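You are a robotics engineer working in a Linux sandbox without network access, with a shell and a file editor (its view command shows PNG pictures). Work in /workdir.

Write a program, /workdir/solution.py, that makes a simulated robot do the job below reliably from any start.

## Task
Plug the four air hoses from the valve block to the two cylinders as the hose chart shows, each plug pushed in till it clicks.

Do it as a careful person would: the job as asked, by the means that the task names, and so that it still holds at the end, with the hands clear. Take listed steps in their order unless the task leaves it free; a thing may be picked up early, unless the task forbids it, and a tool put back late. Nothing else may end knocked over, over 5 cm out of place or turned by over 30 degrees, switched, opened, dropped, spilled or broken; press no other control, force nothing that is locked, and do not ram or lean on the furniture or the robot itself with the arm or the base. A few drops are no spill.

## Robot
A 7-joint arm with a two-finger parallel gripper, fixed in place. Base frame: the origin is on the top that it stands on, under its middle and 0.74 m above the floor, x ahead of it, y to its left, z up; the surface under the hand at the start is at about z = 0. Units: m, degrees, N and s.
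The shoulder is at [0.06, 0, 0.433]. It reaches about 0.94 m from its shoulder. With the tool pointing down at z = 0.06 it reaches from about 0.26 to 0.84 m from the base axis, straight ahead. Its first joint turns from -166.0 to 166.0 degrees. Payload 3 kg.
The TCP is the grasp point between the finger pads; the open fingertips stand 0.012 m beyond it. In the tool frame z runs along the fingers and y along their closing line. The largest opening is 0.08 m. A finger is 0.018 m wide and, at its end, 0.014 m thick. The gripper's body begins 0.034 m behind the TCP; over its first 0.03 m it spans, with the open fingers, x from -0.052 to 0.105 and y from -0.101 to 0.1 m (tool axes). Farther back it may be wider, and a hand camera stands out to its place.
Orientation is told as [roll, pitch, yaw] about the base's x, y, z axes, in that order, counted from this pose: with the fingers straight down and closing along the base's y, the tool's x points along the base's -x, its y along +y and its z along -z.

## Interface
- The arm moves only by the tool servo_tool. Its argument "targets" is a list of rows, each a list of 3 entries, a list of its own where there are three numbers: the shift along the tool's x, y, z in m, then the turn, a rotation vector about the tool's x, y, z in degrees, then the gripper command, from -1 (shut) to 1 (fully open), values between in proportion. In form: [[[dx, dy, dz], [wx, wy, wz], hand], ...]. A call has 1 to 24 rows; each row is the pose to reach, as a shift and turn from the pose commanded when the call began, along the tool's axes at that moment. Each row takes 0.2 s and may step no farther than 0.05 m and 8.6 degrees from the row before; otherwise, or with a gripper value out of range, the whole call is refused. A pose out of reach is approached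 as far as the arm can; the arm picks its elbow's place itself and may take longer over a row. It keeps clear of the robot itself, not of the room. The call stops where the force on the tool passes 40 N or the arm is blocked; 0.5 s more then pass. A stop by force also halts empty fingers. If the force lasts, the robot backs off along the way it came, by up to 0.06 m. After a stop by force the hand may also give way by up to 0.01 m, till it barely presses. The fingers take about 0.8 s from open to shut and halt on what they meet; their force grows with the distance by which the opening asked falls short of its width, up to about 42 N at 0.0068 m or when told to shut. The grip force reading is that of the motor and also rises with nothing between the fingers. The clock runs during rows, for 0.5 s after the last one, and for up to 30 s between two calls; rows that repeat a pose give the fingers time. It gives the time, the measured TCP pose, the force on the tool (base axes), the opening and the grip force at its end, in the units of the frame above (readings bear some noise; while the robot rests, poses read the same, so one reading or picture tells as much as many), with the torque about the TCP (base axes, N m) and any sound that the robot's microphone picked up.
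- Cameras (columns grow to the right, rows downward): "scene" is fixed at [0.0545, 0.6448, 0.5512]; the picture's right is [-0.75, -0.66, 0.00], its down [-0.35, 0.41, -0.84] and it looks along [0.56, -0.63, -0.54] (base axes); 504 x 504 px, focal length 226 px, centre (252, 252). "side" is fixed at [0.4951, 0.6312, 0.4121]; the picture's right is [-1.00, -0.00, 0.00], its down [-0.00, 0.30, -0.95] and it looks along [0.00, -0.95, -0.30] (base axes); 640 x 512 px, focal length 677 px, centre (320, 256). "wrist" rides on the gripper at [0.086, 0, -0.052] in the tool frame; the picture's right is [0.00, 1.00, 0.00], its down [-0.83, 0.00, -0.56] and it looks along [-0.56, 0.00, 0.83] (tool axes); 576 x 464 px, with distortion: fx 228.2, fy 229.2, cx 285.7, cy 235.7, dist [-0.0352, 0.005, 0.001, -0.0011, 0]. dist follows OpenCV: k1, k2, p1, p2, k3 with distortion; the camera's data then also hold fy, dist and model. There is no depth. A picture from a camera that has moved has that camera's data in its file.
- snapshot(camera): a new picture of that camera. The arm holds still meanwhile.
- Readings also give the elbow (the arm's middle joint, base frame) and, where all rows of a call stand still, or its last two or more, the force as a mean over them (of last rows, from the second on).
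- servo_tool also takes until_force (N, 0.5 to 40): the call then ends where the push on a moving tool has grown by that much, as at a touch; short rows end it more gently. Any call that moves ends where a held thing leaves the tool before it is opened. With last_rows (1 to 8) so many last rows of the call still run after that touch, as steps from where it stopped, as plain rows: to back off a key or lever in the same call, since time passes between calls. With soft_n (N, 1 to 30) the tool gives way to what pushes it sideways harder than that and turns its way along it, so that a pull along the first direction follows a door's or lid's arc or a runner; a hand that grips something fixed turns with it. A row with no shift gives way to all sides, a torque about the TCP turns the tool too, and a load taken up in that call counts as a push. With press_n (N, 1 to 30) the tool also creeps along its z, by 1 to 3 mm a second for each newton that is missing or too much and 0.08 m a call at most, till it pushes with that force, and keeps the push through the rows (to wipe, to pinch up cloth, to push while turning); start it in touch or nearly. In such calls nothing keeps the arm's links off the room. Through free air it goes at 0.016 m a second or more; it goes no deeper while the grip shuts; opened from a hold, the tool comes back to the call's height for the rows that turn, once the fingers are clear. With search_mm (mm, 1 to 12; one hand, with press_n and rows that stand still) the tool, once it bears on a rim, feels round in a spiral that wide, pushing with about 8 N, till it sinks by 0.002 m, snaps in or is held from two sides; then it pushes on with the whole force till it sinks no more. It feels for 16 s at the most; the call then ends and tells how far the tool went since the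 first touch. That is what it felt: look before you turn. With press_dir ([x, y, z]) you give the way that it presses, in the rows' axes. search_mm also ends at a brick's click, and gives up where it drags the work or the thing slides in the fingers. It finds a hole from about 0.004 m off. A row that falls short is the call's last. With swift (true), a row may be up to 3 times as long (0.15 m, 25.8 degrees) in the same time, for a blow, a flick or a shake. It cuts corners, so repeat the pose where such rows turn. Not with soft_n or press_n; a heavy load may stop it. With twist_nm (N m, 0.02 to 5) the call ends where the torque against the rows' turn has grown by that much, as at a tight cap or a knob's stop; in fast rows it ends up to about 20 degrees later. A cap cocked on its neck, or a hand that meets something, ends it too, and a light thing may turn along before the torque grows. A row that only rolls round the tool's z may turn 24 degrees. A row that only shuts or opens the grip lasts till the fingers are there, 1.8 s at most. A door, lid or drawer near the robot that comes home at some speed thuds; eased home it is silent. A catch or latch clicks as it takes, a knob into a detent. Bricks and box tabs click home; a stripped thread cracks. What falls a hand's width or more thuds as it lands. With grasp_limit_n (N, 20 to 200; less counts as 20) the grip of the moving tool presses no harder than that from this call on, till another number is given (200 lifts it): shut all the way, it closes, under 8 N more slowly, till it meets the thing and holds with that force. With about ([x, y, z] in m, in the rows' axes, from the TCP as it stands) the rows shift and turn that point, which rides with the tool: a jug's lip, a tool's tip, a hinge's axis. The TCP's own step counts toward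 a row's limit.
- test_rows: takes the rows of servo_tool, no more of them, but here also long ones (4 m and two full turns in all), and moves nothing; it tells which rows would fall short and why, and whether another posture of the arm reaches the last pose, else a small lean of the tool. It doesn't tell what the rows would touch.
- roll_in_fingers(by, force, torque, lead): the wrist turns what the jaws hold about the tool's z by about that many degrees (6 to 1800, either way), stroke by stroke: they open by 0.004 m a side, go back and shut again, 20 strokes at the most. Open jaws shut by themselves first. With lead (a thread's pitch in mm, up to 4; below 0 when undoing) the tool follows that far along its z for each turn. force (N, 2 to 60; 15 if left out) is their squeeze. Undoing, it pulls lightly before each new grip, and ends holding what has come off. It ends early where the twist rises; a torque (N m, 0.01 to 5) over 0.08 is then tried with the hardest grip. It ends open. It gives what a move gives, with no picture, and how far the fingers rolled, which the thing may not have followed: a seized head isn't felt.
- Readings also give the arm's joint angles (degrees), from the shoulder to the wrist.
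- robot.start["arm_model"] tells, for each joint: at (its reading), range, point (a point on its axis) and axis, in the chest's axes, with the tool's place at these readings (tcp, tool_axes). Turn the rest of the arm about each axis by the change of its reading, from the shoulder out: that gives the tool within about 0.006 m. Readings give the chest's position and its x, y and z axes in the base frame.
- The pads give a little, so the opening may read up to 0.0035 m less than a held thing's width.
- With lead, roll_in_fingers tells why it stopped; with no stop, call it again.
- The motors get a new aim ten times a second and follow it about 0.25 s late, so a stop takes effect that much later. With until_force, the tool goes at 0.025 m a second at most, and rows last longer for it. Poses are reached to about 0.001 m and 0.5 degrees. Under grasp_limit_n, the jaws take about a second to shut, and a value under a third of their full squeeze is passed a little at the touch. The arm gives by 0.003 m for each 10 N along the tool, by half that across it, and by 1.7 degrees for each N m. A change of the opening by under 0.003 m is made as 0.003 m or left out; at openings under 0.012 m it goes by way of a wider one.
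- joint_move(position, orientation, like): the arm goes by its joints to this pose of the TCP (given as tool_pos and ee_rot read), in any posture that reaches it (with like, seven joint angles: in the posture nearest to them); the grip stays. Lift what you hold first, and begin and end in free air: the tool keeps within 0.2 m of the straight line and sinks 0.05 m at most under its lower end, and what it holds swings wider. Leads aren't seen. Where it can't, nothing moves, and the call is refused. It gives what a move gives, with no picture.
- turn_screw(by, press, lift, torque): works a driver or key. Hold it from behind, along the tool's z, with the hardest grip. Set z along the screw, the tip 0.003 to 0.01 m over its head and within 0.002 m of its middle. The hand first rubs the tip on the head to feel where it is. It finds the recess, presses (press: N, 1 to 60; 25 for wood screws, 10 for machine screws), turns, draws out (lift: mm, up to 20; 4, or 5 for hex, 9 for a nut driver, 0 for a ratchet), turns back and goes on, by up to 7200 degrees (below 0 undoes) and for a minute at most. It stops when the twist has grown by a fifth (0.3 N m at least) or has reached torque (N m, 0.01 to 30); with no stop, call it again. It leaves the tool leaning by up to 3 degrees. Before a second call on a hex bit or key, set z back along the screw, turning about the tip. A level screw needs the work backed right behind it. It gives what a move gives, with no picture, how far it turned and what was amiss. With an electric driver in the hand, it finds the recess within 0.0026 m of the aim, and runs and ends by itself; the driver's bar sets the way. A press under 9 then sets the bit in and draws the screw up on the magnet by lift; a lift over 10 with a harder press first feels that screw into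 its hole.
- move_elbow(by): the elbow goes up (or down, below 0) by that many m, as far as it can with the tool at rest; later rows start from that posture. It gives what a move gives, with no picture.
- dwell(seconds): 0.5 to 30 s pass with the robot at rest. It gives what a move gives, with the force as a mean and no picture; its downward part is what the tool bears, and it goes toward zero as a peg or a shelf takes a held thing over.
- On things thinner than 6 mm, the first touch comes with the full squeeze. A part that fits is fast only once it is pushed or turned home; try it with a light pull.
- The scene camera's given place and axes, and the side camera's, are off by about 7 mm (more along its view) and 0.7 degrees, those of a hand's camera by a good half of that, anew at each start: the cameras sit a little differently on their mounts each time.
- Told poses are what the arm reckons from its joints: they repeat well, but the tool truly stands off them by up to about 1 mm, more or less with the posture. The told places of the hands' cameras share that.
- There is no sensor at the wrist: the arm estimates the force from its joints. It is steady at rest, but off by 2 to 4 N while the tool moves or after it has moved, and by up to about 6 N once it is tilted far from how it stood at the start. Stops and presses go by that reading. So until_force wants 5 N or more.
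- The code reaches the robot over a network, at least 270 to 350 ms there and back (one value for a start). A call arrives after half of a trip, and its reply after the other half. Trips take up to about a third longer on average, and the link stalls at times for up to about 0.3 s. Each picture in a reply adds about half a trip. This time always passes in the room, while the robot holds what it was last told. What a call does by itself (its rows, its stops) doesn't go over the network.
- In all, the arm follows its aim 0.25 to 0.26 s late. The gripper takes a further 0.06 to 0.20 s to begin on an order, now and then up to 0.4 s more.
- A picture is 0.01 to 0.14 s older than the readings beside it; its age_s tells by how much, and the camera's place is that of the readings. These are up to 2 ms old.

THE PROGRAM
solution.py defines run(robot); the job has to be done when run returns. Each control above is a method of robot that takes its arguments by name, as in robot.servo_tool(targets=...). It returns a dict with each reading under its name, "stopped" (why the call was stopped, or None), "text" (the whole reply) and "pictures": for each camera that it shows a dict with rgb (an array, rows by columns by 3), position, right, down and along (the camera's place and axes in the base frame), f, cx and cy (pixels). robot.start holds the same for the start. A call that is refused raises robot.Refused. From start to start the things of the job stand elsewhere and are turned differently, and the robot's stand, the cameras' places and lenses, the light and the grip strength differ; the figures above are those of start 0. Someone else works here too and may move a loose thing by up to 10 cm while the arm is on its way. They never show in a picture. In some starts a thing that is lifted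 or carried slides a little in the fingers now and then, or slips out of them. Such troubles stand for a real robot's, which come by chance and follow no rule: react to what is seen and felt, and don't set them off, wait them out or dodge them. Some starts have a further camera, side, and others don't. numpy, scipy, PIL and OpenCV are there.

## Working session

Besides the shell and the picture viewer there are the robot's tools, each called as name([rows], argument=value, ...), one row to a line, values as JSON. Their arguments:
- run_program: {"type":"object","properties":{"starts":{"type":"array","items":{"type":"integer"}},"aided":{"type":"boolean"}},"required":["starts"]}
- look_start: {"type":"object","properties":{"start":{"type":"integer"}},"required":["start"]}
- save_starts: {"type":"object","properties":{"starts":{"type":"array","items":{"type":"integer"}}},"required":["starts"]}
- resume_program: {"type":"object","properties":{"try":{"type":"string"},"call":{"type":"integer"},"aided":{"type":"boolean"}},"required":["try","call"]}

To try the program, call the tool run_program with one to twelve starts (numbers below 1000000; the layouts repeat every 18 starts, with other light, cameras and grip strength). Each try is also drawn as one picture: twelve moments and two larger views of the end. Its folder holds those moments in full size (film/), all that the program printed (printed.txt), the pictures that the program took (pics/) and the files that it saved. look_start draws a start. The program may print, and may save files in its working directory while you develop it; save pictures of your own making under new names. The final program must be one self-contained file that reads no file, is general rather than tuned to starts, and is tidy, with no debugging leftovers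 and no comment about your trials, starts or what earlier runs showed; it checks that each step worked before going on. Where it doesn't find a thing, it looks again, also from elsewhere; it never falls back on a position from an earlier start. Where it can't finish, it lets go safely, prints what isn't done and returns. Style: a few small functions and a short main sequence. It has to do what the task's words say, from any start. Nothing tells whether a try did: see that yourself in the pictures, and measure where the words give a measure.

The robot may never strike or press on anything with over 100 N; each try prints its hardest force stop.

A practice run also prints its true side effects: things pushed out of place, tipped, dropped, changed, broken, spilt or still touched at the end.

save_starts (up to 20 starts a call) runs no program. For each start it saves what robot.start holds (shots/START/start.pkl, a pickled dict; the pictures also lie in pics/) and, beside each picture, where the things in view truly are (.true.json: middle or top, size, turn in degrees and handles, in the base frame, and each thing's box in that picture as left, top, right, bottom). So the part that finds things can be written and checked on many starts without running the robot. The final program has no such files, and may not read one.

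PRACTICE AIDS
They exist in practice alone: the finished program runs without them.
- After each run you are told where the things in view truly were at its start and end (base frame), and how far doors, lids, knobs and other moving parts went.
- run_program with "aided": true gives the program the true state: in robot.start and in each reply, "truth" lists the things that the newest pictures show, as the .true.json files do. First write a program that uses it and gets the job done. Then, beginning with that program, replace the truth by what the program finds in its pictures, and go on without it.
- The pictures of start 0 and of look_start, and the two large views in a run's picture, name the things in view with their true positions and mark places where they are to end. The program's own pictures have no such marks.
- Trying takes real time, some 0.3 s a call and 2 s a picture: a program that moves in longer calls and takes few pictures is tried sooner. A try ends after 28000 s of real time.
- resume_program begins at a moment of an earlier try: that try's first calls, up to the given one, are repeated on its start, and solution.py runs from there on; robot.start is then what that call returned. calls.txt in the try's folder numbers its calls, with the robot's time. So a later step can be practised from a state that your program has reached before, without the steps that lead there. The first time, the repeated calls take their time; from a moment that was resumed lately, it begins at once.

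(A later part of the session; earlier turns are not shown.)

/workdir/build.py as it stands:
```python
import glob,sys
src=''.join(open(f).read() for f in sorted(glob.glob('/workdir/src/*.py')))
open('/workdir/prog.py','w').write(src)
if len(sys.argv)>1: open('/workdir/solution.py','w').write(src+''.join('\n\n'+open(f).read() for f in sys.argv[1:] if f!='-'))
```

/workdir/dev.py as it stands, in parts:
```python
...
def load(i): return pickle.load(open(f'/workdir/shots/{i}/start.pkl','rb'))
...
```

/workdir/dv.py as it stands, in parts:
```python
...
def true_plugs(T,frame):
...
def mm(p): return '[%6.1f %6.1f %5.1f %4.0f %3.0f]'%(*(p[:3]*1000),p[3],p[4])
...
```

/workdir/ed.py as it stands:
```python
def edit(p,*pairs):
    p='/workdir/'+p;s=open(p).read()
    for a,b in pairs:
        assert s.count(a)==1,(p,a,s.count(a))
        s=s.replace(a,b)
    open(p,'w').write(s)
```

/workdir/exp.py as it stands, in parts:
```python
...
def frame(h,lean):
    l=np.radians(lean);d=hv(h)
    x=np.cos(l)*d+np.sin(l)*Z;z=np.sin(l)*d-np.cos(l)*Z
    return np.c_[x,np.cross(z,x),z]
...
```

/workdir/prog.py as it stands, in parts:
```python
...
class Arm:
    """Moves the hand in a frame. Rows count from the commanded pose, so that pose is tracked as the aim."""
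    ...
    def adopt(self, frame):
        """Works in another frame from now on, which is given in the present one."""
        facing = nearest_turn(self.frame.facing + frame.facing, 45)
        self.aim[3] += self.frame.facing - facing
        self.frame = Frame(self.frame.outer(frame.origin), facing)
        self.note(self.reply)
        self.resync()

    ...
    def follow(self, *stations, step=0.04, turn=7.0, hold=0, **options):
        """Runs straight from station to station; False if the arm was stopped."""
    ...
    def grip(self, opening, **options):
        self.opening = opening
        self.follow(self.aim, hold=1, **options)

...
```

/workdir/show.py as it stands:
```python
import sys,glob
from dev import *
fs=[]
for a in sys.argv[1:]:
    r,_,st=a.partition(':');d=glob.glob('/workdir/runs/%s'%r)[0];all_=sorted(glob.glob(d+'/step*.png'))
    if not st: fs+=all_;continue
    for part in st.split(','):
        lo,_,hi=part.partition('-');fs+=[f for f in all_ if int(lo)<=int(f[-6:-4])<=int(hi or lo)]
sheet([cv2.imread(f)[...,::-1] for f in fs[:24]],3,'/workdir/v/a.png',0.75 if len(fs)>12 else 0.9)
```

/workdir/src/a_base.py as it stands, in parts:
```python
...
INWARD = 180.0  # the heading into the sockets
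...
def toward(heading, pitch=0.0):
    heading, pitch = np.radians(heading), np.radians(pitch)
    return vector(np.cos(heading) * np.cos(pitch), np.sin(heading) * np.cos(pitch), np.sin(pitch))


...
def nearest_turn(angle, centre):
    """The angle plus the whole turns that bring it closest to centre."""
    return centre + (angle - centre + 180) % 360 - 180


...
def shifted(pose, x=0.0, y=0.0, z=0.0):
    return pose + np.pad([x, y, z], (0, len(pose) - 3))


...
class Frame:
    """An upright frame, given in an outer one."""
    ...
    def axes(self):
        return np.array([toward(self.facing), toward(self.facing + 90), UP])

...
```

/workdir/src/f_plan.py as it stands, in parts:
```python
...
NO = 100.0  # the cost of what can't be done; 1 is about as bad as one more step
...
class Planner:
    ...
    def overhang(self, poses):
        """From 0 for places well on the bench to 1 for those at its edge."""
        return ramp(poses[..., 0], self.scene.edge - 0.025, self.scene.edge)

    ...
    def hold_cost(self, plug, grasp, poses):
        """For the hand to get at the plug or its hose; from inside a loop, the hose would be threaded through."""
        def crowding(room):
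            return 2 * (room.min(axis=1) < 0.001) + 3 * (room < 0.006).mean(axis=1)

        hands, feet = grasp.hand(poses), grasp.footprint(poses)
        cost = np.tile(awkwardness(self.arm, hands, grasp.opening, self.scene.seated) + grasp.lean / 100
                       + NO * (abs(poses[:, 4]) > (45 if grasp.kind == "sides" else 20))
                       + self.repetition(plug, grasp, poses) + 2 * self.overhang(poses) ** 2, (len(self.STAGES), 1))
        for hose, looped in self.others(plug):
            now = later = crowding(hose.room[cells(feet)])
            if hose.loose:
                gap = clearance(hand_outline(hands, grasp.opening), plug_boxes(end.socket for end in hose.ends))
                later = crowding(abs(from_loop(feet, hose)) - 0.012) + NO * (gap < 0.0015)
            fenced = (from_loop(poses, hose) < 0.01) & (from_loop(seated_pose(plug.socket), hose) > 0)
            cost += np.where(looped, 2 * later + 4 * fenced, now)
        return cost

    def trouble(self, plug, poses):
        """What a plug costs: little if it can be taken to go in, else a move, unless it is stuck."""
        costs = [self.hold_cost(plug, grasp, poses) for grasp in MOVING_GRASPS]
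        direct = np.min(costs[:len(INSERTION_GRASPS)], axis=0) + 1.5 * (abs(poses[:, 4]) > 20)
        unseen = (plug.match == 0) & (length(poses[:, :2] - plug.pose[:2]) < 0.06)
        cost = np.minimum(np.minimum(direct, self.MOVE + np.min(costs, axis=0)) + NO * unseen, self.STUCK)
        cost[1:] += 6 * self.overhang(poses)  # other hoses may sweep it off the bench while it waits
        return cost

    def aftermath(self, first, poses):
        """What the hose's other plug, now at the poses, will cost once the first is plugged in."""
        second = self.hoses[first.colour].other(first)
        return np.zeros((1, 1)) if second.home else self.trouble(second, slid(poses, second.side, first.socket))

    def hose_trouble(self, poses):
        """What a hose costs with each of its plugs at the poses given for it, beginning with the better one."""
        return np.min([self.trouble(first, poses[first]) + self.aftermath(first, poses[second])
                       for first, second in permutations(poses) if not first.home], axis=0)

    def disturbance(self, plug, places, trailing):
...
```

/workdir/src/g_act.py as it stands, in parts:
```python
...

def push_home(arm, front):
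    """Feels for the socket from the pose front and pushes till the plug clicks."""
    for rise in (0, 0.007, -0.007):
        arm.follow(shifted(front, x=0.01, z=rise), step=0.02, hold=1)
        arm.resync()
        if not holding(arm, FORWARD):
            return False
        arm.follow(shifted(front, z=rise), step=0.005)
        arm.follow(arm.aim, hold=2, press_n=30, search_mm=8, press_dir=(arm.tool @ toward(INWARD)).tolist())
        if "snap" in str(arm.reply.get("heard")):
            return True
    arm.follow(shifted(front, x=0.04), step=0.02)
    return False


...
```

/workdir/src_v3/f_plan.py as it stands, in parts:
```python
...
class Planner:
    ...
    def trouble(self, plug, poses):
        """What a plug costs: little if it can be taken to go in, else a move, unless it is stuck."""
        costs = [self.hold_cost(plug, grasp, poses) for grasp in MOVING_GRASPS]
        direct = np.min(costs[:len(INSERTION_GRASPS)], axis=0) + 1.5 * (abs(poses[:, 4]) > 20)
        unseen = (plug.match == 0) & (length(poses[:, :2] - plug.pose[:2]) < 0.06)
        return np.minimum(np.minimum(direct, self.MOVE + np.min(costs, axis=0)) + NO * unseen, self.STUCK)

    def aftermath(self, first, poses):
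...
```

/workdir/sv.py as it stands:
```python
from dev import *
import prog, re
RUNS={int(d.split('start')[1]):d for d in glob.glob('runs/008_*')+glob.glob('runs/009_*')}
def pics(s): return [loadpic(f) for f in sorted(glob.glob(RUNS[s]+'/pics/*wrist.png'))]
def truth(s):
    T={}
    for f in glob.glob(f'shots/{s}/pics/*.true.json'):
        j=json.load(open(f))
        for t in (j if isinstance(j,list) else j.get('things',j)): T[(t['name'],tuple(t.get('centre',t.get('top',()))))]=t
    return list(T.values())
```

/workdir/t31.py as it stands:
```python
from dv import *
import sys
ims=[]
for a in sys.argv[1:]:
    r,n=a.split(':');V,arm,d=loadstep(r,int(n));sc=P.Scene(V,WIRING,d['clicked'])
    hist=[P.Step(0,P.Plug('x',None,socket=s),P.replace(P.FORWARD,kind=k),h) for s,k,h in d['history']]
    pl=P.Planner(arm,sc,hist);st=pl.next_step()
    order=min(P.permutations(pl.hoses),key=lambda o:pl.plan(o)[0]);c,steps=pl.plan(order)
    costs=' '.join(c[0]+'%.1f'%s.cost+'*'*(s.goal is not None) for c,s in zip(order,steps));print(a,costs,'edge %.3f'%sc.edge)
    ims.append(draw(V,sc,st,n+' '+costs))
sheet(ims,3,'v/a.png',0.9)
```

View /workdir/v/a.png

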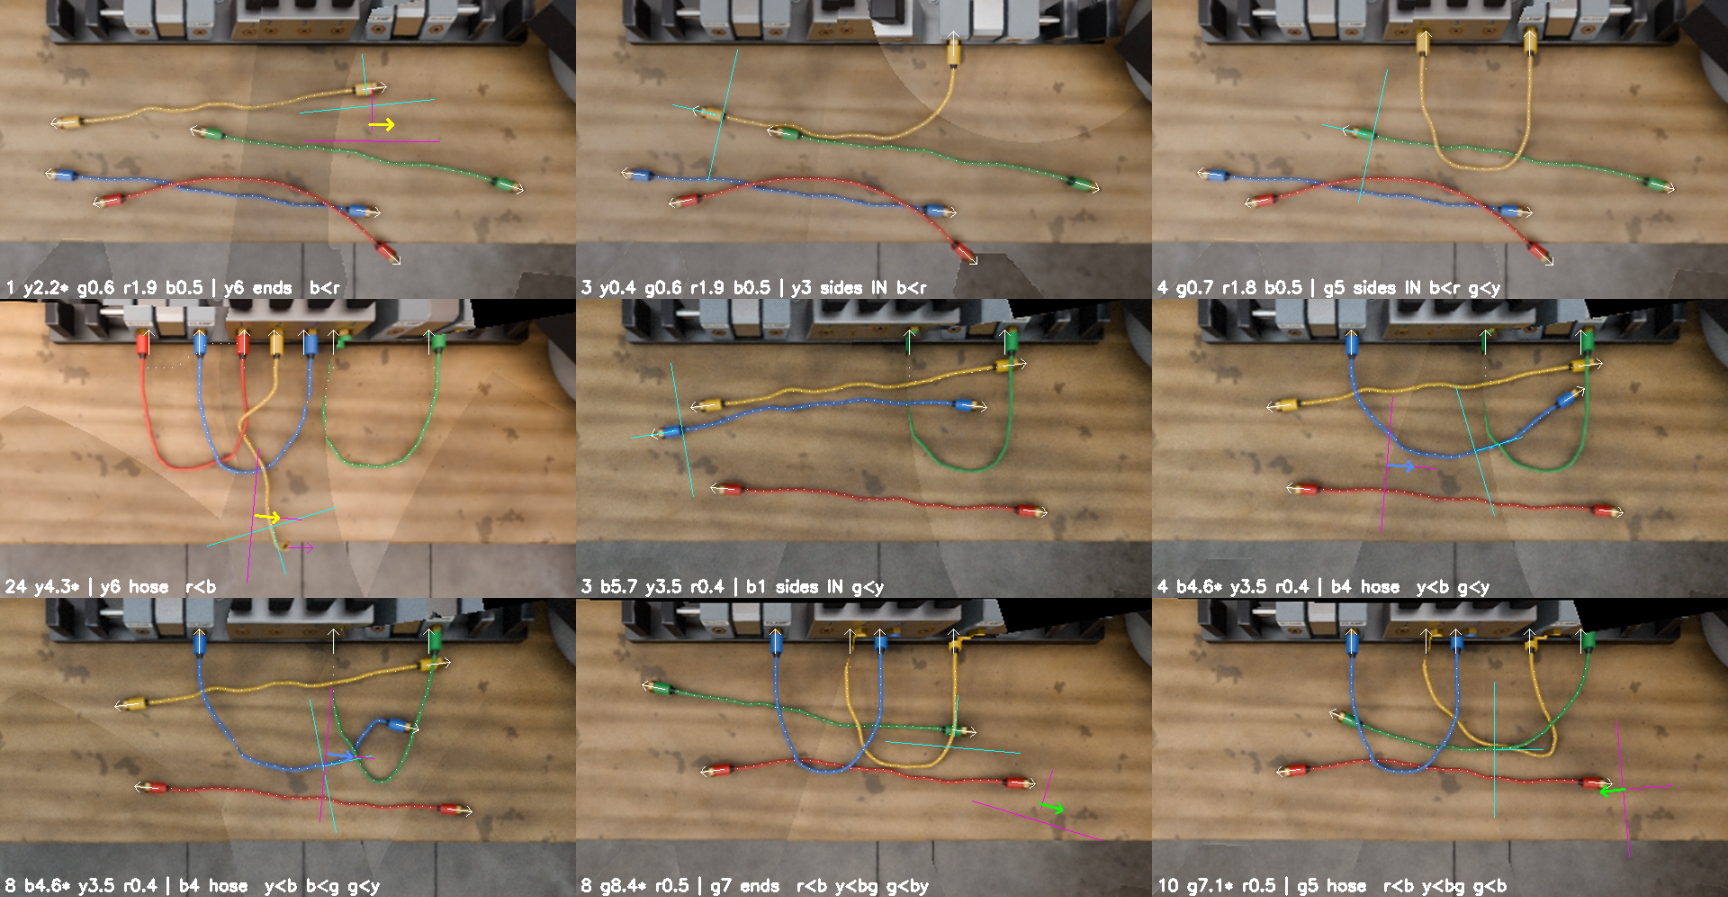

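```bash
cd /workdir && python3 - <<'E'
from ed import *
edit('src/f_plan.py',
('''        cost = np.minimum(np.minimum(direct, self.MOVE + np.min(costs, axis=0)) + NO * unseen, self.STUCK)
        cost[1:] += 6 * self.overhang(poses)  # other hoses may sweep it off the bench while it waits
        return cost
''','''        return np.minimum(np.minimum(direct, self.MOVE + np.min(costs, axis=0)) + NO * unseen, self.STUCK)
'''),
('''        return np.min([self.trouble(first, poses[first]) + self.aftermath(first, poses[second])
                       for first, second in permutations(poses) if not first.home], axis=0)
''','''        cost = np.min([self.trouble(first, poses[first]) + self.aftermath(first, poses[second])
                       for first, second in permutations(poses) if not first.home], axis=0)
        cost[1:] += 6 * sum(map(self.overhang, poses.values()))  # while it waits, it may be swept off the bench
        return cost
'''))
E
python3 build.py; python3 t31.py 014_start18004:1; awk '/^#! 2 /,/^#! 3 /' runs/014_start18008/log.txt | cut -c1-200 | sed -e 's/ q \[[^]]*\]//' | head -16;  awk '/^#! 9 /,/^#! 11 /' runs/014_start18012/log.txt | grep '^##\|press_n' | cut -c1-200| sed -e 's/ q \[[^]]*\]//'; cat runs/014*/log.txt | grep '^## close' | awk '{for(i=1;i<=NF;i++) if($i=="al") print $(i+1),$(i+3),$(i+5),$(i+7),$(i+9)}' | python3 -c "
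import sys,numpy as np
a=np.loadtxt(sys.stdin);a=a[abs(a[:,0])<10];print(len(a),np.round(np.sqrt((a**2).mean(0)),1),abs(a).max(0),np.round(a.mean(0),1))"; cat runs/014*/log.txt | grep '^## press' | awk '{print ($0 ~ /snap/)}' | sort | uniq -c
```

```text
014_start18004:1 r2.0 y1.9 g1.9* b0.5 edge 0.300
#! 2 t93 call 45 rR rm ym ym bR bR gR gR | r2 ends30 90 [ 125.5  146.3   8.0   98   0] -> [ 225.0  140.0   8.0   85   0]
  t102 [ 137.2  151.5 122.3  188  30] e [-0.2 -0.3 -0.4] F [-1.  1.  0.] w80.0 s0.0   
  pic 18 call 47
  t104 [ 236.1  165.8 122.3  188  30] e [ 0.2  0.2 -0.4] F [-2.  1.  0.] w80.0 s0.0   
  pic 19 call 49
## close [ 125.4  147.4   8.0   98   0] err al -0.4 ac 0.7 z 0.0 h 1 p 0
  t107 [ 133.1  152.0 102.3  188  30] e [-0.3  0.1 -0.6] F [1. 3. 0.] w46.0 s0.0   
  t108 [ 133.1  152.0  42.3  188  30] e [-0.3 -0.1 -0.5] F [-2.  2.  2.] w46.0 s0.0   
  t110 [ 133.1  152.0  22.3  188  30] e [-0.  -0.4  0. ] F [-1.  1.  1.] w46.0 s0.0 {'until_force': 10}  
  t111 [ 133.1  152.0  22.3  188  30] e [ 0.2 -0.2  0.5] F [-0.  2.  1.] w29.2 s0.0 {'grasp_limit_n': 20} stopped in row 1: the force on the tool passed its limit at  
#!     STOP [ 133.1  152.0  22.3  188  30] [133. 152.  23.] in row 1: the force on the tool passed its limit at 
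  t114 [ 133.3  151.8  78.0  189  30] e [0.  0.1 0.1] F [-2.  3. -2.] w0.0 s0.0 {'until_force': 12}  
#!     carry failed w 0.0
  t116 [ 133.3  151.8  78.0  189  30] e [ 0.1  0.1 -0.2] F [-2.  3. -2.] w46.0 s0.0   
  t120 [ 133.3  151.8 148.0  189  30] e [-0.4  0.4 -0.7] F [-1.  2. -2.] w46.0 s0.2 {'until_force': 12}  
  t122 [ 200.0  190.0 230.0  180  25] e [-0.2 -0.6  0.2] F [-1.  1. -0.] w80.0 s0.5   
## close [ 118.4  -20.5  10.1  255  -6] err al -0.3 ac -0.4 z -0.8 h -2 p 2
## inhand pic 59 err al -0.8 ac 0.0 z -2.3 h 0 p 3
  t471 [  39.2  -22.0  48.0  180  30] e [-12.4  -0.3  -0.2] F [ 1. -2.  0.] w17.4 s0.0 {'press_n': 30, 'search_mm': 8} stopped in row 3: it sank and bears again, or 
## press [-12.4  -0.3  -0.2] None w17.4  it sank and bears again, or is held from two sides; 
## inhand pic 60 err al -1.6 ac -0.7 z -8.9 h 0 p 8
  t480 [  39.2  -22.0  55.0  180  30] e [-7.6 -0.2 -3.7] F [ 2. -0.  1.] w17.1 s0.0 {'press_n': 30, 'search_mm': 8} stopped in row 3: it sank and bears again, or is 
## press [-7.6 -0.2 -3.7] None w17.1  it sank and bears again, or is held from two sides; 
## inhand pic 61 err al -1.5 ac -1.0 z 5.7 h 2 p 2
  t501 [  39.2  -22.0  41.0  180  30] e [-1.9 -0.1  3.5] F [ 8. -3.  1.] w17.1 s0.0 {'press_n': 30, 'search_mm': 8}  
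## press [-1.9 -0.1  3.5] None w17.1 
## close [ 119.7  -21.6   9.6  250  -8] err al 0.4 ac 0.4 z -1.6 h -1 p 3
## inhand pic 70 err al -0.9 ac -1.2 z -2.0 h -2 p 0
  t577 [  39.2  -22.0  48.1  180  30] e [-12.2  -0.1  -0.5] F [-1.  0.  0.] w17.4 s0.0 {'press_n': 30, 'search_mm': 8} stopped in row 3: it sank and bears again, or i
## press [-12.2  -0.1  -0.5] None w17.4  it sank and bears again, or is held from two sides; 
## inhand pic 71 err al -0.2 ac -0.7 z -7.9 h 0 p 8
  t587 [  39.2  -22.0  55.1  180  30] e [-8.1 -0.2 -5.3] F [ 1. -1.  2.] w17.4 s0.0 {'press_n': 30, 'search_mm': 8} stopped in row 3: it sank and bears again, or is h
## press [-8.1 -0.2 -5.3] None w17.4  it sank and bears again, or is held from two sides; 
## inhand pic 72 err al -1.5 ac -0.7 z 5.7 h 0 p 3
  t608 [  39.2  -22.0  41.1  180  30] e [-1.9  7.6  0.7] F [ 8. -3.  3.] w17.4 s0.0 {'press_n': 30, 'search_mm': 8}  
## press [-1.9  7.6  0.7] None w17.4 
113 [0.8 0.7 0.5 1.4 1.4] [3.  2.1 3.9 3.  5. ] [-0.4  0.2  0.1 -0.5  0.6]
     10 0
     70 1
```

```bash
cd /workdir && python3 show.py 014_start18008:1-3,6-10 014_start18012:8-11,14 014_start18005:9-13,16-18
```

```text
(no output)
```

View /workdir/v/a.png

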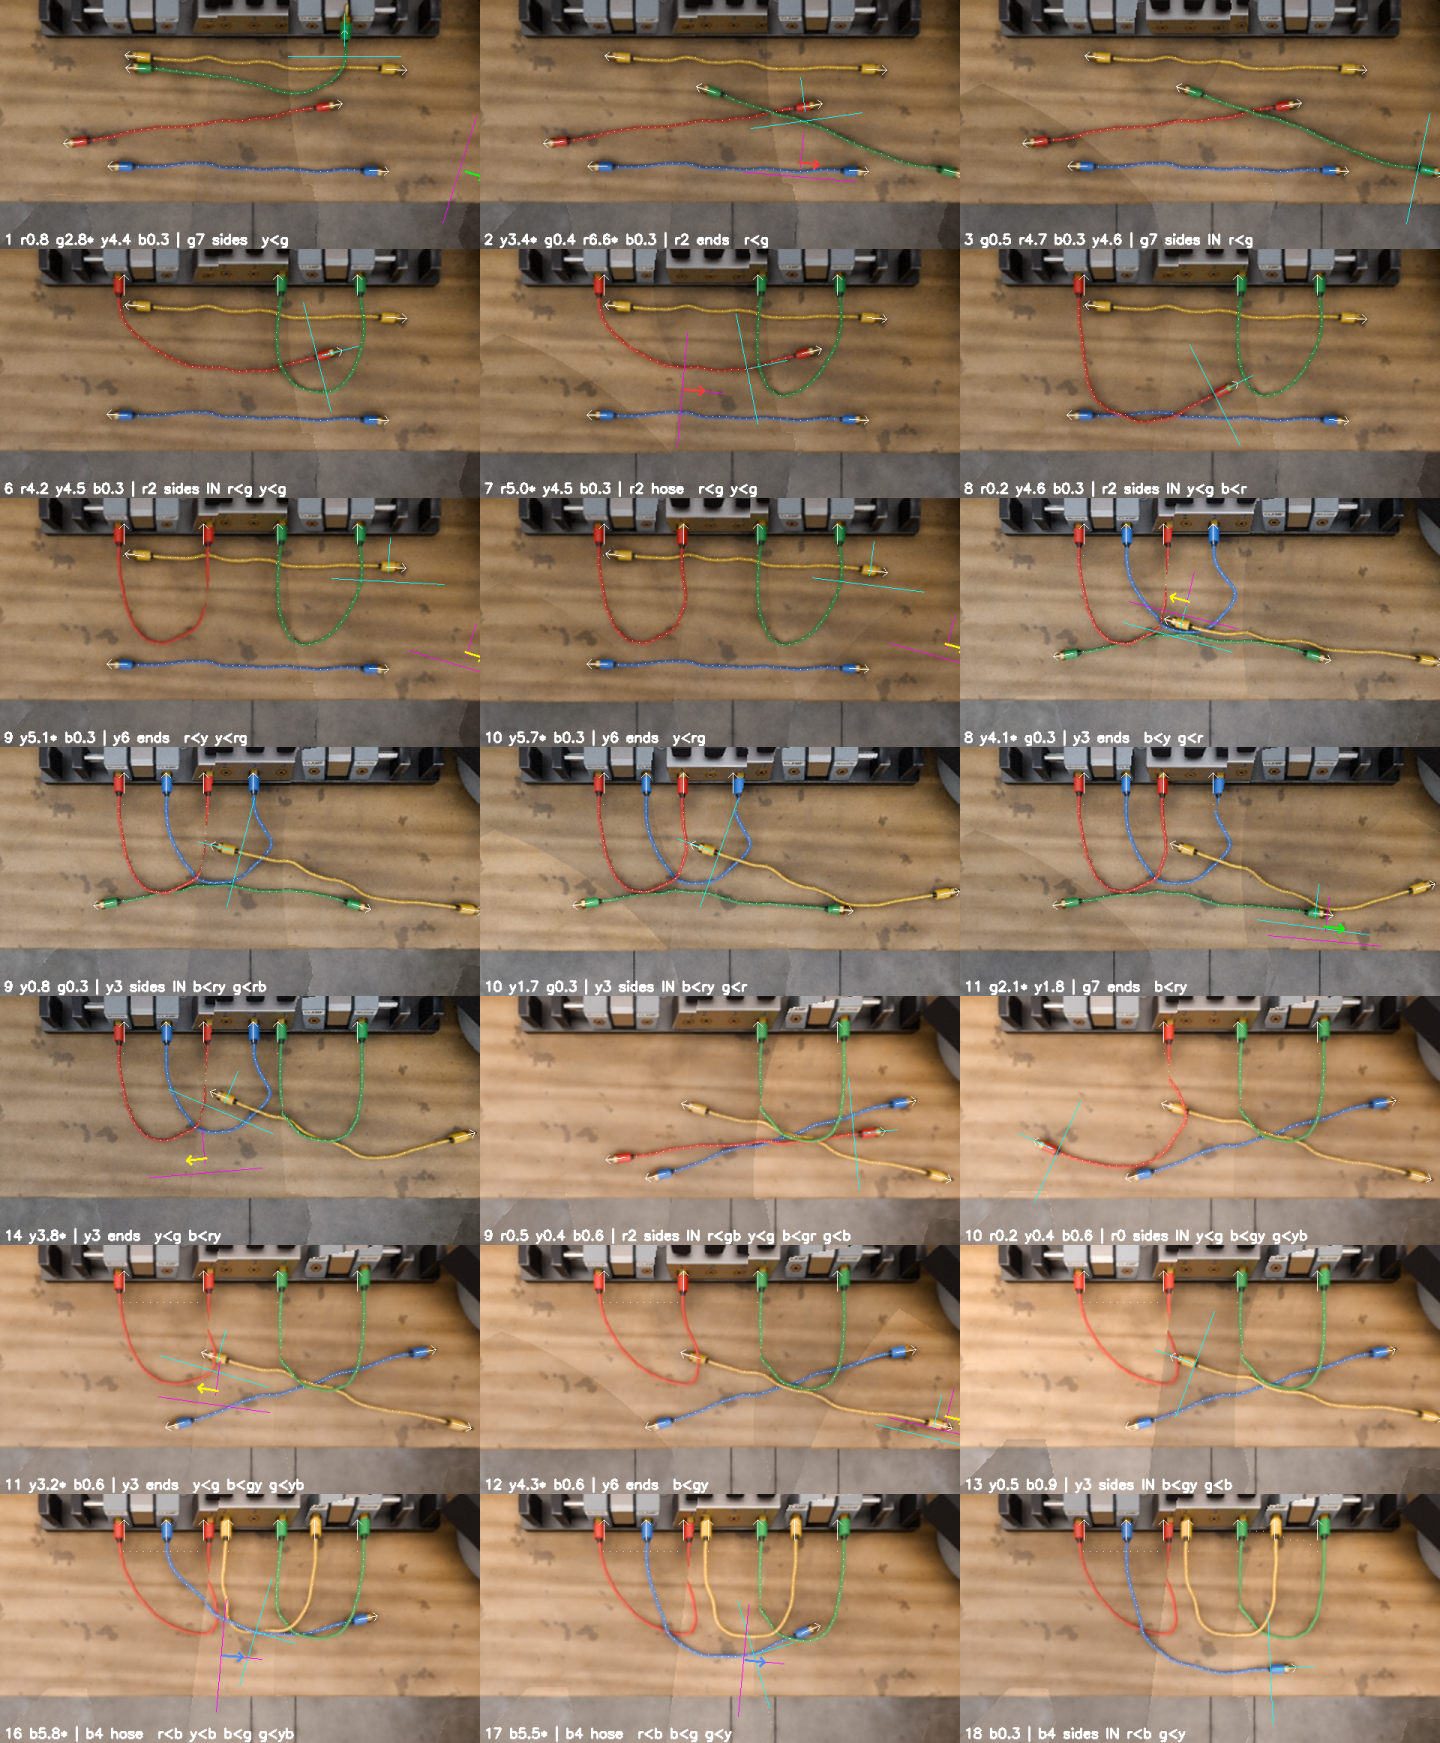

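```bash
cd /workdir && grep -H -B3 '^## press' runs/014*/log.txt runs/013*/log.txt | grep "press_n" | sed -e 's/runs.//' -e 's/.log.txt-//' -e 's/ q \[[^]]*\]//' -e "s/{'press_n.*8}//" -e 's/stopped in row .: //' | grep -v snap$ | cut -c1-150 | grep -v '013_start18005\|014_start18012'; echo; grep -h "press_n" runs/014_start18012/log.txt | grep 'snap$' | sed -e 's/ q \[[^]]*\]//' -e "s/{'press_n.*8}//" -e 's/stopped in row .: //' | cut -c1-170; grep -n "pic 59" runs/014_start18012/log.txt | head -1; sed -n '222,230p' runs/014_start18012/calls.txt | cut -c1-200
```

```text
014_start18004  t248 [  36.5   66.0  47.5  180  15] e [-14.9   0.8   0.9] F [-0. -0.  1.] w17.2 s0.0  it sank and bears again, or is held from t 
014_start18004  t258 [  36.5   66.0  54.5  180  15] e [-15.6   0.8  -6. ] F [-5. -3. -2.] w17.2 s0.0  it sank and bears again, or is held from t 
014_start18005  t475 [  39.2  -66.0  48.0  180  30] e [-12.1   0.    0.9] F [-1. -2.  0.] w17.5 s0.0  it sank and bears again, or is held from t 
014_start18005  t483 [  39.2  -66.0  55.0  180  30] e [-7.1  0.  -2.8] F [ 1. -2. -1.] w17.5 s0.0  it sank and bears again, or is held from t 
013_start18000  t272 [  36.5   20.4  47.7  180  15] e [-20.4  -1.1   4.3] F [ 1. -1.  0.] w15.6 s0.0  it sank and bears again, or is held from t 
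013_start18000  t294 [  36.5   20.4  54.7  180  15] e [-20.7   1.6   5.9] F [ 6. -4.  0.] w15.6 s0.0   
013_start18000  t316 [  36.5   20.4  40.7  180  15] e [-20.5   0.8   5.8] F [ 5. -4. -2.] w15.6 s0.0   
013_start18003  t495 [  39.2  207.5  48.6  180  30] e [-0.9  6.5 -1.1] F [8. 2. 3.] w15.0 s0.4   
013_start18003  t516 [  39.2  207.5  55.6  180  30] e [-0.9  1.2  6.1] F [ 8. -2.  1.] w15.0 s0.7   
013_start18006  t542 [  36.5 -207.5  46.9  180  15] e [-11.2   0.9   1.1] F [ 1.  1. -1.] w17.1 s0.0  it sank and bears again, or is held from t 
013_start18006  t550 [  36.5 -207.5  53.9  180  15] e [-7.4 -0.3 -3.3] F [ 3.  2. -1.] w17.1 s0.0  it sank and bears again, or is held from t 

  t171 [  36.5 -207.5  47.4  180  15] e [-18.8  -1.2  -0.2] F [ 2. -2. -0.] w17.4 s0.0  it sank and bears again, or is held from t snap
  t229 [  36.5  -66.0  47.0  180  15] e [-18.3  -0.7   0.1] F [ 0. -1.  2.] w17.4 s0.0  it sank and bears again, or is held from t snap
  t280 [  36.5 -132.0  47.5  180  15] e [-18.5  -0.6   0.3] F [-0. -2. -0.] w17.1 s0.0  it sank and bears again, or is held from t snap
  t382 [  36.5   22.0  47.4  180  15] e [-17.   -0.2   0.1] F [-1. -0.  0.] w17.4 s0.0  it sank and bears again, or is held from t snap
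  t742 [  36.5   67.5  46.8  180  15] e [-19.6   0.1   1.2] F [ 0. -1.  0.] w15.4 s0.0  it sank and bears again, or is held from t snap
  t797 [  36.5  205.3  46.7  180  15] e [-16.2  -0.1   0.3] F [-1. -2. -0.] w17.4 s0.3  it sank and bears again, or is held from t snap
  t895 [  39.2  132.0  48.2  180  30] e [-16.2  -0.1   0. ] F [-0. -2. -0.] w17.4 s0.0  it sank and bears again, or is held from t snap
  t949 [  36.5  -22.0  47.2  180  15] e [-18.5  -0.3   0.6] F [ 0. -1.  0.] w17.1 s0.0  it sank and bears again, or is held from t snap
253:  pic 59 call 225
222 459.6 s servo_tool
223 461.2 s servo_tool
224 462.5 s servo_tool
225 462.8 s snapshot
226 470.6 s servo_tool
227 472.1 s servo_tool
228 473.3 s servo_tool
229 473.6 s snapshot
230 480.0 s servo_tool
```

```bash
cd /workdir && cat > exp1.py <<'E'
import sys,pickle
sys.path.insert(0,'/workdir')
import dv
def run(robot):
    d=pickle.load(open('/workdir/runs/014_start18012/step09.pkl','rb'));arm=Arm(robot);arm.adopt(Frame(*d['frame']));arm.aim[3]=nearest_turn(arm.aim[3],180);arm.mount=d['mount'];arm.opening=0
    def st(tag):
        r=arm.reply;T=robot.snapshot(camera='wrist')['truth'];q=min((q for c,q in dv.true_plugs(T,arm.frame) if c=='yellow'),key=lambda q:q[0])
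        print(tag,'tcp',np.round(arm.tcp*1e3,1),np.round(arm.aim[3:],1),'plug',dv.mm(q),'F',np.round(arm.frame.axes@r['wrist_force']),'w%.1f'%(arm.width*1e3),r.get('heard'),str(r.get('stopped'))[:250])
    st('start')
    exec(open('/workdir/exp_body.py').read())
E
cat > exp_body.py <<'E'
way=(arm.tool @ toward(INWARD)).tolist()
arm.follow(arm.aim, hold=10, press_n=30, press_dir=way);st('press')
if 'snap' not in str(arm.reply.get('heard')):
    arm.follow(shifted(arm.aim,x=-0.014), step=0.002, until_force=34);st('rows')
E
python3 build.py exp1.py
```

```text
(no output)
```

resume_program(try="014_start18012", call=226, aided=true)

```text
start 18012: the program ran to its end; ended at 475 s after 3 calls; force stops 0; side effects: av yellow hose a is still touched; picture: runs/015_start18012/film.png
truly, at the start (base frame, m): blue air hose middle [0.398, -0.163, 0.003]; blue hose plug middle [0.56, -0.318, 0.008], turned -55.0 degrees; blue hose plug middle [0.253, 0.006, 0.008], turned -72.0 degrees; red air hose middle [0.48, -0.32, 0.004]; red hose plug middle [0.644, -0.473, 0.008], turned -52.0 degrees; red hose plug middle [0.332, -0.153, 0.008], turned 124.0 degrees; green air hose middle [0.533, -0.193, 0.003]; green hose plug middle [0.706, -0.333, 0.008], turned -39.0 degrees; green hose plug middle [0.397, -0.019, 0.008], turned -79.0 degrees; yellow air hose middle [0.442, -0.261, 0.003]; yellow hose plug middle [0.608, -0.411, 0.008], turned -82.0 degrees; yellow hose plug middle [0.269, -0.118, 0.008], turned -58.0 degrees; hose chart middle [0.301, -0.566, 0.133], turned 126.0 degrees
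truly, at the end (base frame, m): blue air hose middle [0.501, -0.262, 0.02]; blue hose plug middle [0.49, -0.404, 0.04], turned -82.0 degrees; blue hose plug middle [0.381, -0.295, 0.04], turned -1.0 degrees; red air hose middle [0.573, -0.324, 0.022]; red hose plug middle [0.544, -0.457, 0.04], turned -57.0 degrees; red hose plug middle [0.443, -0.357, 0.04], turned 45.0 degrees; green air hose middle [0.536, -0.19, 0.003]; green hose plug middle [0.707, -0.333, 0.008], turned -39.0 degrees; green hose plug middle [0.396, -0.017, 0.008], turned -78.0 degrees; yellow air hose middle [0.413, -0.127, 0.016]; yellow hose plug middle [0.412, -0.326, 0.041], turned 10.0 degrees; yellow hose plug middle [0.306, 0.063, 0.008], turned -11.0 degrees; hose chart middle [0.301, -0.566, 0.133], turned 126.0 degrees
start tcp [ 26.8 -22.6  47.8] [180.5  28.3   0.4] plug [  21.6  -22.7  41.3  180  -3] F [ 1. -2.  0.] w17.4 None stopped in row 3: it sank and bears again, or is held from two sides; the commanded pose is now the measured one
press tcp [ 22.6 -22.1  47.7] [181.1  27.3   0.3] plug [  17.4  -22.5  41.0 -178   0] F [29. -1. -7.] w17.4 snap None
```

```bash
cd /workdir && cat > exp_body.py <<'E'
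way=(arm.tool @ toward(INWARD)).tolist()
arm.follow(arm.aim, hold=12, press_n=30, press_dir=way);st('press')
for k in range(3):
    arm.follow(shifted(arm.aim,x=0.002),hold=1);st('back')
arm.grip(0.026);st('open')
E
python3 build.py exp1.py
```

```text
(no output)
```

resume_program(try="014_start18012", call=226, aided=true)

```text
start 18012: the program ran to its end; ended at 483 s after 11 calls; force stops 0; side effects: none; picture: runs/016_start18012/film.png
truly, at the start (base frame, m): blue air hose middle [0.398, -0.163, 0.003]; blue hose plug middle [0.56, -0.318, 0.008], turned -55.0 degrees; blue hose plug middle [0.253, 0.006, 0.008], turned -72.0 degrees; red air hose middle [0.48, -0.32, 0.004]; red hose plug middle [0.644, -0.473, 0.008], turned -52.0 degrees; red hose plug middle [0.332, -0.153, 0.008], turned 124.0 degrees; green air hose middle [0.533, -0.193, 0.003]; green hose plug middle [0.706, -0.333, 0.008], turned -39.0 degrees; green hose plug middle [0.397, -0.019, 0.008], turned -79.0 degrees; yellow air hose middle [0.442, -0.261, 0.003]; yellow hose plug middle [0.608, -0.411, 0.008], turned -82.0 degrees; yellow hose plug middle [0.269, -0.118, 0.008], turned -58.0 degrees; hose chart middle [0.301, -0.566, 0.133], turned 126.0 degrees
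truly, at the end (base frame, m): blue air hose middle [0.501, -0.262, 0.02]; blue hose plug middle [0.49, -0.404, 0.04], turned -82.0 degrees; blue hose plug middle [0.381, -0.295, 0.04], turned 4.0 degrees; red air hose middle [0.573, -0.324, 0.022]; red hose plug middle [0.443, -0.357, 0.04], turned 45.0 degrees; green air hose middle [0.536, -0.19, 0.003]; green hose plug middle [0.707, -0.333, 0.008], turned -39.0 degrees; green hose plug middle [0.396, -0.017, 0.008], turned -78.0 degrees; yellow air hose middle [0.413, -0.127, 0.016]; yellow hose plug middle [0.412, -0.326, 0.041], turned 2.0 degrees; yellow hose plug middle [0.306, 0.063, 0.008], turned -12.0 degrees; hose chart middle [0.301, -0.566, 0.133], turned 126.0 degrees
start tcp [ 26.8 -22.6  47.8] [180.5  28.3   0.4] plug [  21.6  -22.7  41.3  180  -3] F [ 1. -2.  0.] w17.4 None stopped in row 3: it sank and bears again, or is held from two sides; the commanded pose is now the measured one
press tcp [ 22.6 -22.1  47.7] [181.1  27.2   0.3] plug [  17.4  -22.5  41.0 -178   0] F [29. -1. -6.] w17.4 snap None
back tcp [ 22.6 -22.1  47.7] [181.1  27.2   0.3] plug [  17.4  -22.5  41.0 -178   0] F [26. -2. -4.] w17.4 None None
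back tcp [ 22.6 -22.3  47.6] [181.1  27.2   0.3] plug [  17.4  -22.5  41.0 -178   0] F [23.  0. -2.] w17.4 None None
back tcp [ 22.6 -22.3  47.6] [181.1  27.2   0.3] plug [  17.4  -22.5  41.0 -178   0] F [19.  0. -2.] w17.4 None None
open tcp [ 22.6 -22.3  47.5] [181.1  27.2   0.3] plug [  17.4  -22.9  41.0  178   0] F [-0. -1.  1.] w26.4 None None
```

```bash
cd /workdir && cat > exp_body.py <<'E'
way=(arm.tool @ toward(INWARD)).tolist()
arm.follow(arm.aim, hold=12, press_n=30, press_dir=way);st('press');print(arm.reply['text'][:600])
arm.grip(0.026);st('open');print(arm.reply['text'][:300])
arm.follow(shifted(arm.aim,z=0.02),until_force=12);st('up');print(np.round(arm.aim*1e3,1))
E
python3 build.py exp1.py
```

```text
(no output)
```

resume_program(try="014_start18012", call=226, aided=true)

```text
start 18012: the program ran to its end; ended at 480 s after 7 calls; force stops 0; side effects: none; picture: runs/017_start18012/film.png
truly, at the start (base frame, m): blue air hose middle [0.398, -0.163, 0.003]; blue hose plug middle [0.56, -0.318, 0.008], turned -55.0 degrees; blue hose plug middle [0.253, 0.006, 0.008], turned -72.0 degrees; red air hose middle [0.48, -0.32, 0.004]; red hose plug middle [0.644, -0.473, 0.008], turned -52.0 degrees; red hose plug middle [0.332, -0.153, 0.008], turned 124.0 degrees; green air hose middle [0.533, -0.193, 0.003]; green hose plug middle [0.706, -0.333, 0.008], turned -39.0 degrees; green hose plug middle [0.397, -0.019, 0.008], turned -79.0 degrees; yellow air hose middle [0.442, -0.261, 0.003]; yellow hose plug middle [0.608, -0.411, 0.008], turned -82.0 degrees; yellow hose plug middle [0.269, -0.118, 0.008], turned -58.0 degrees; hose chart middle [0.301, -0.566, 0.133], turned 126.0 degrees
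truly, at the end (base frame, m): blue air hose middle [0.501, -0.262, 0.02]; blue hose plug middle [0.49, -0.404, 0.04], turned -82.0 degrees; blue hose plug middle [0.381, -0.295, 0.04], turned 2.0 degrees; red air hose middle [0.573, -0.324, 0.022]; red hose plug middle [0.443, -0.357, 0.04], turned 45.0 degrees; green air hose middle [0.536, -0.19, 0.003]; green hose plug middle [0.707, -0.333, 0.008], turned -39.0 degrees; green hose plug middle [0.396, -0.017, 0.008], turned -78.0 degrees; yellow air hose middle [0.413, -0.127, 0.016]; yellow hose plug middle [0.412, -0.326, 0.041], turned 6.0 degrees; yellow hose plug middle [0.306, 0.063, 0.008], turned -12.0 degrees; hose chart middle [0.301, -0.566, 0.133], turned 126.0 degrees
start tcp [ 26.8 -22.6  47.8] [180.5  28.3   0.4] plug [  21.6  -22.7  41.3  180  -3] F [ 1. -2.  0.] w17.4 None stopped in row 3: it sank and bears again, or is held from two sides; the commanded pose is now the measured one
press tcp [ 22.6 -22.1  47.7] [181.1  27.2   0.3] plug [  17.4  -22.5  41.0 -178   0] F [29. -1. -6.] w17.4 snap None
time: 474.6
tool_pos: [0.4202, -0.317, 0.0477]
ee_rot: [0.3, 27.2, 46.3]
wrist_force: [21.3, 19.7, -6.3]
mean force: [19.12, 17.15, -5.02]
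torque: [0.22, -0.14, -0.13]
width: 0.0174
grip_force: 31.5
joint angles: [-47.8, 41.2, 9.7, 124.6, -66.5, 37.0, -24.5]
elbow: [0.2508, -0.1899, 0.617]
joints allow a turn about the tool's z of: [230.0, -180.0]
chest position: [-0.0001, -0.0001, 0.433]
chest axes: [[1.0, 0.0, -0.0001], [0.0, 1.0, 0.0001], [0.0001, -0.0001, 1.0]]
heard: snap
open tcp [ 22.6 -22.1  47.7] [181.1  27.2   0.3] plug [  17.4  -22.5  41.0 -178   0] F [-0. -1.  1.] w26.4 None None
time: 477.4
tool_pos: [0.4202, -0.317, 0.0477]
ee_rot: [0.3, 27.3, 46.2]
wrist_force: [0.6, -1.3, 0.9]
mean force: [0.68, -1.15, 0.87]
torque: [0.08, -0.01, -0.04]
width: 0.0264
grip_force: 0.1
joint angles: [-47.7, 41.2, 9.6, 124.5, -66.5, 37.1, -24.5]
elbow: [0.2519, -0.19, 0.6168]
joints allow a 
up tcp [ 13.9 -22.   62.8] [180.3  28.    0. ] plug [  17.4  -22.5  41.0 -178   0] F [ 4. -0. -0.] w26.4 None stopped in row 1: the force on the tool changed by as much as was asked; the commanded pose now lies on the row's line, as far along as the tool got
[ 1.390000e+01 -2.200000e+01  6.280000e+01  1.802844e+05  2.800000e+04
  0.000000e+00]
```

```bash
cd /workdir && cat > exp_body.py <<'E'
arm.follow(shifted(arm.aim,x=-0.035), step=0.0015, until_force=30);st('rows')
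arm.grip(0.026);st('open')
arm.follow(shifted(arm.aim,z=0.02),until_force=12);st('up');print(np.round(arm.aim*1e3,1))
E
python3 build.py exp1.py
```

```text
(no output)
```

resume_program(try="014_start18012", call=226, aided=true)

```text
start 18012: the program ran to its end; ended at 480 s after 7 calls; force stops 0; side effects: none; picture: runs/018_start18012/film.png
truly, at the start (base frame, m): blue air hose middle [0.398, -0.163, 0.003]; blue hose plug middle [0.56, -0.318, 0.008], turned -55.0 degrees; blue hose plug middle [0.253, 0.006, 0.008], turned -72.0 degrees; red air hose middle [0.48, -0.32, 0.004]; red hose plug middle [0.644, -0.473, 0.008], turned -52.0 degrees; red hose plug middle [0.332, -0.153, 0.008], turned 124.0 degrees; green air hose middle [0.533, -0.193, 0.003]; green hose plug middle [0.706, -0.333, 0.008], turned -39.0 degrees; green hose plug middle [0.397, -0.019, 0.008], turned -79.0 degrees; yellow air hose middle [0.442, -0.261, 0.003]; yellow hose plug middle [0.608, -0.411, 0.008], turned -82.0 degrees; yellow hose plug middle [0.269, -0.118, 0.008], turned -58.0 degrees; hose chart middle [0.301, -0.566, 0.133], turned 126.0 degrees
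truly, at the end (base frame, m): blue air hose middle [0.501, -0.262, 0.02]; blue hose plug middle [0.49, -0.404, 0.04], turned -82.0 degrees; blue hose plug middle [0.381, -0.295, 0.04], turned 9.0 degrees; red air hose middle [0.573, -0.324, 0.022]; red hose plug middle [0.443, -0.357, 0.04], turned 45.0 degrees; green air hose middle [0.536, -0.19, 0.003]; green hose plug middle [0.707, -0.333, 0.008], turned -39.0 degrees; green hose plug middle [0.396, -0.017, 0.008], turned -78.0 degrees; yellow air hose middle [0.412, -0.127, 0.016]; yellow hose plug middle [0.412, -0.326, 0.04], turned -13.0 degrees; yellow hose plug middle [0.306, 0.063, 0.008], turned -13.0 degrees; hose chart middle [0.301, -0.566, 0.133], turned 126.0 degrees
start tcp [ 26.8 -22.6  47.8] [180.5  28.3   0.4] plug [  21.6  -22.7  41.3  180  -3] F [ 1. -2.  0.] w17.4 None stopped in row 3: it sank and bears again, or is held from two sides; the commanded pose is now the measured one
rows tcp [ 22.6 -22.3  47.5] [ 1.807e+02  2.790e+01 -1.000e-01] plug [  17.4  -22.7  40.3  180  -2] F [ 0. -1.  0.] w17.4 snap stopped in row 15: the force on the tool changed by as much as was asked; the commanded pose now lies on the row's line, as far along as the tool got
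open tcp [ 22.6 -22.5  48.3] [ 1.807e+02  2.790e+01 -1.000e-01] plug [  17.4  -22.7  40.3  180  -2] F [-0. -0.  1.] w26.4 None None
up tcp [ 22.9 -22.3  68.1] [ 1.807e+02  2.790e+01 -1.000e-01] plug [  17.4  -22.7  40.3  180  -2] F [ 0. -1.  1.] w26.4 None None
[ 2.260000e+01 -2.230000e+01  6.750000e+01  1.807312e+05  2.790000e+04
 -8.840000e+01]
```

```bash
cd /workdir && python3 - <<'E'
from ed import *
edit('src/g_act.py',
('''        if "snap" in str(arm.reply.get("heard")):
            return True
''','''        if not snapped(arm) and arm.tcp[0] < front[0] - 0.005:  # it has entered and stalled
            arm.follow(shifted(arm.aim, x=-0.035), step=0.0015, until_force=30)
        if snapped(arm):
            return True
'''),
('''def push_home(''','''def snapped(arm):
    return "snap" in str(arm.reply.get("heard"))


def push_home('''))
edit('src/f_plan.py',('4 * fenced','6 * fenced'))
E
python3 build.py dbg.py; ls resume.txt 2>/dev/null
```

```text
(no output)
```

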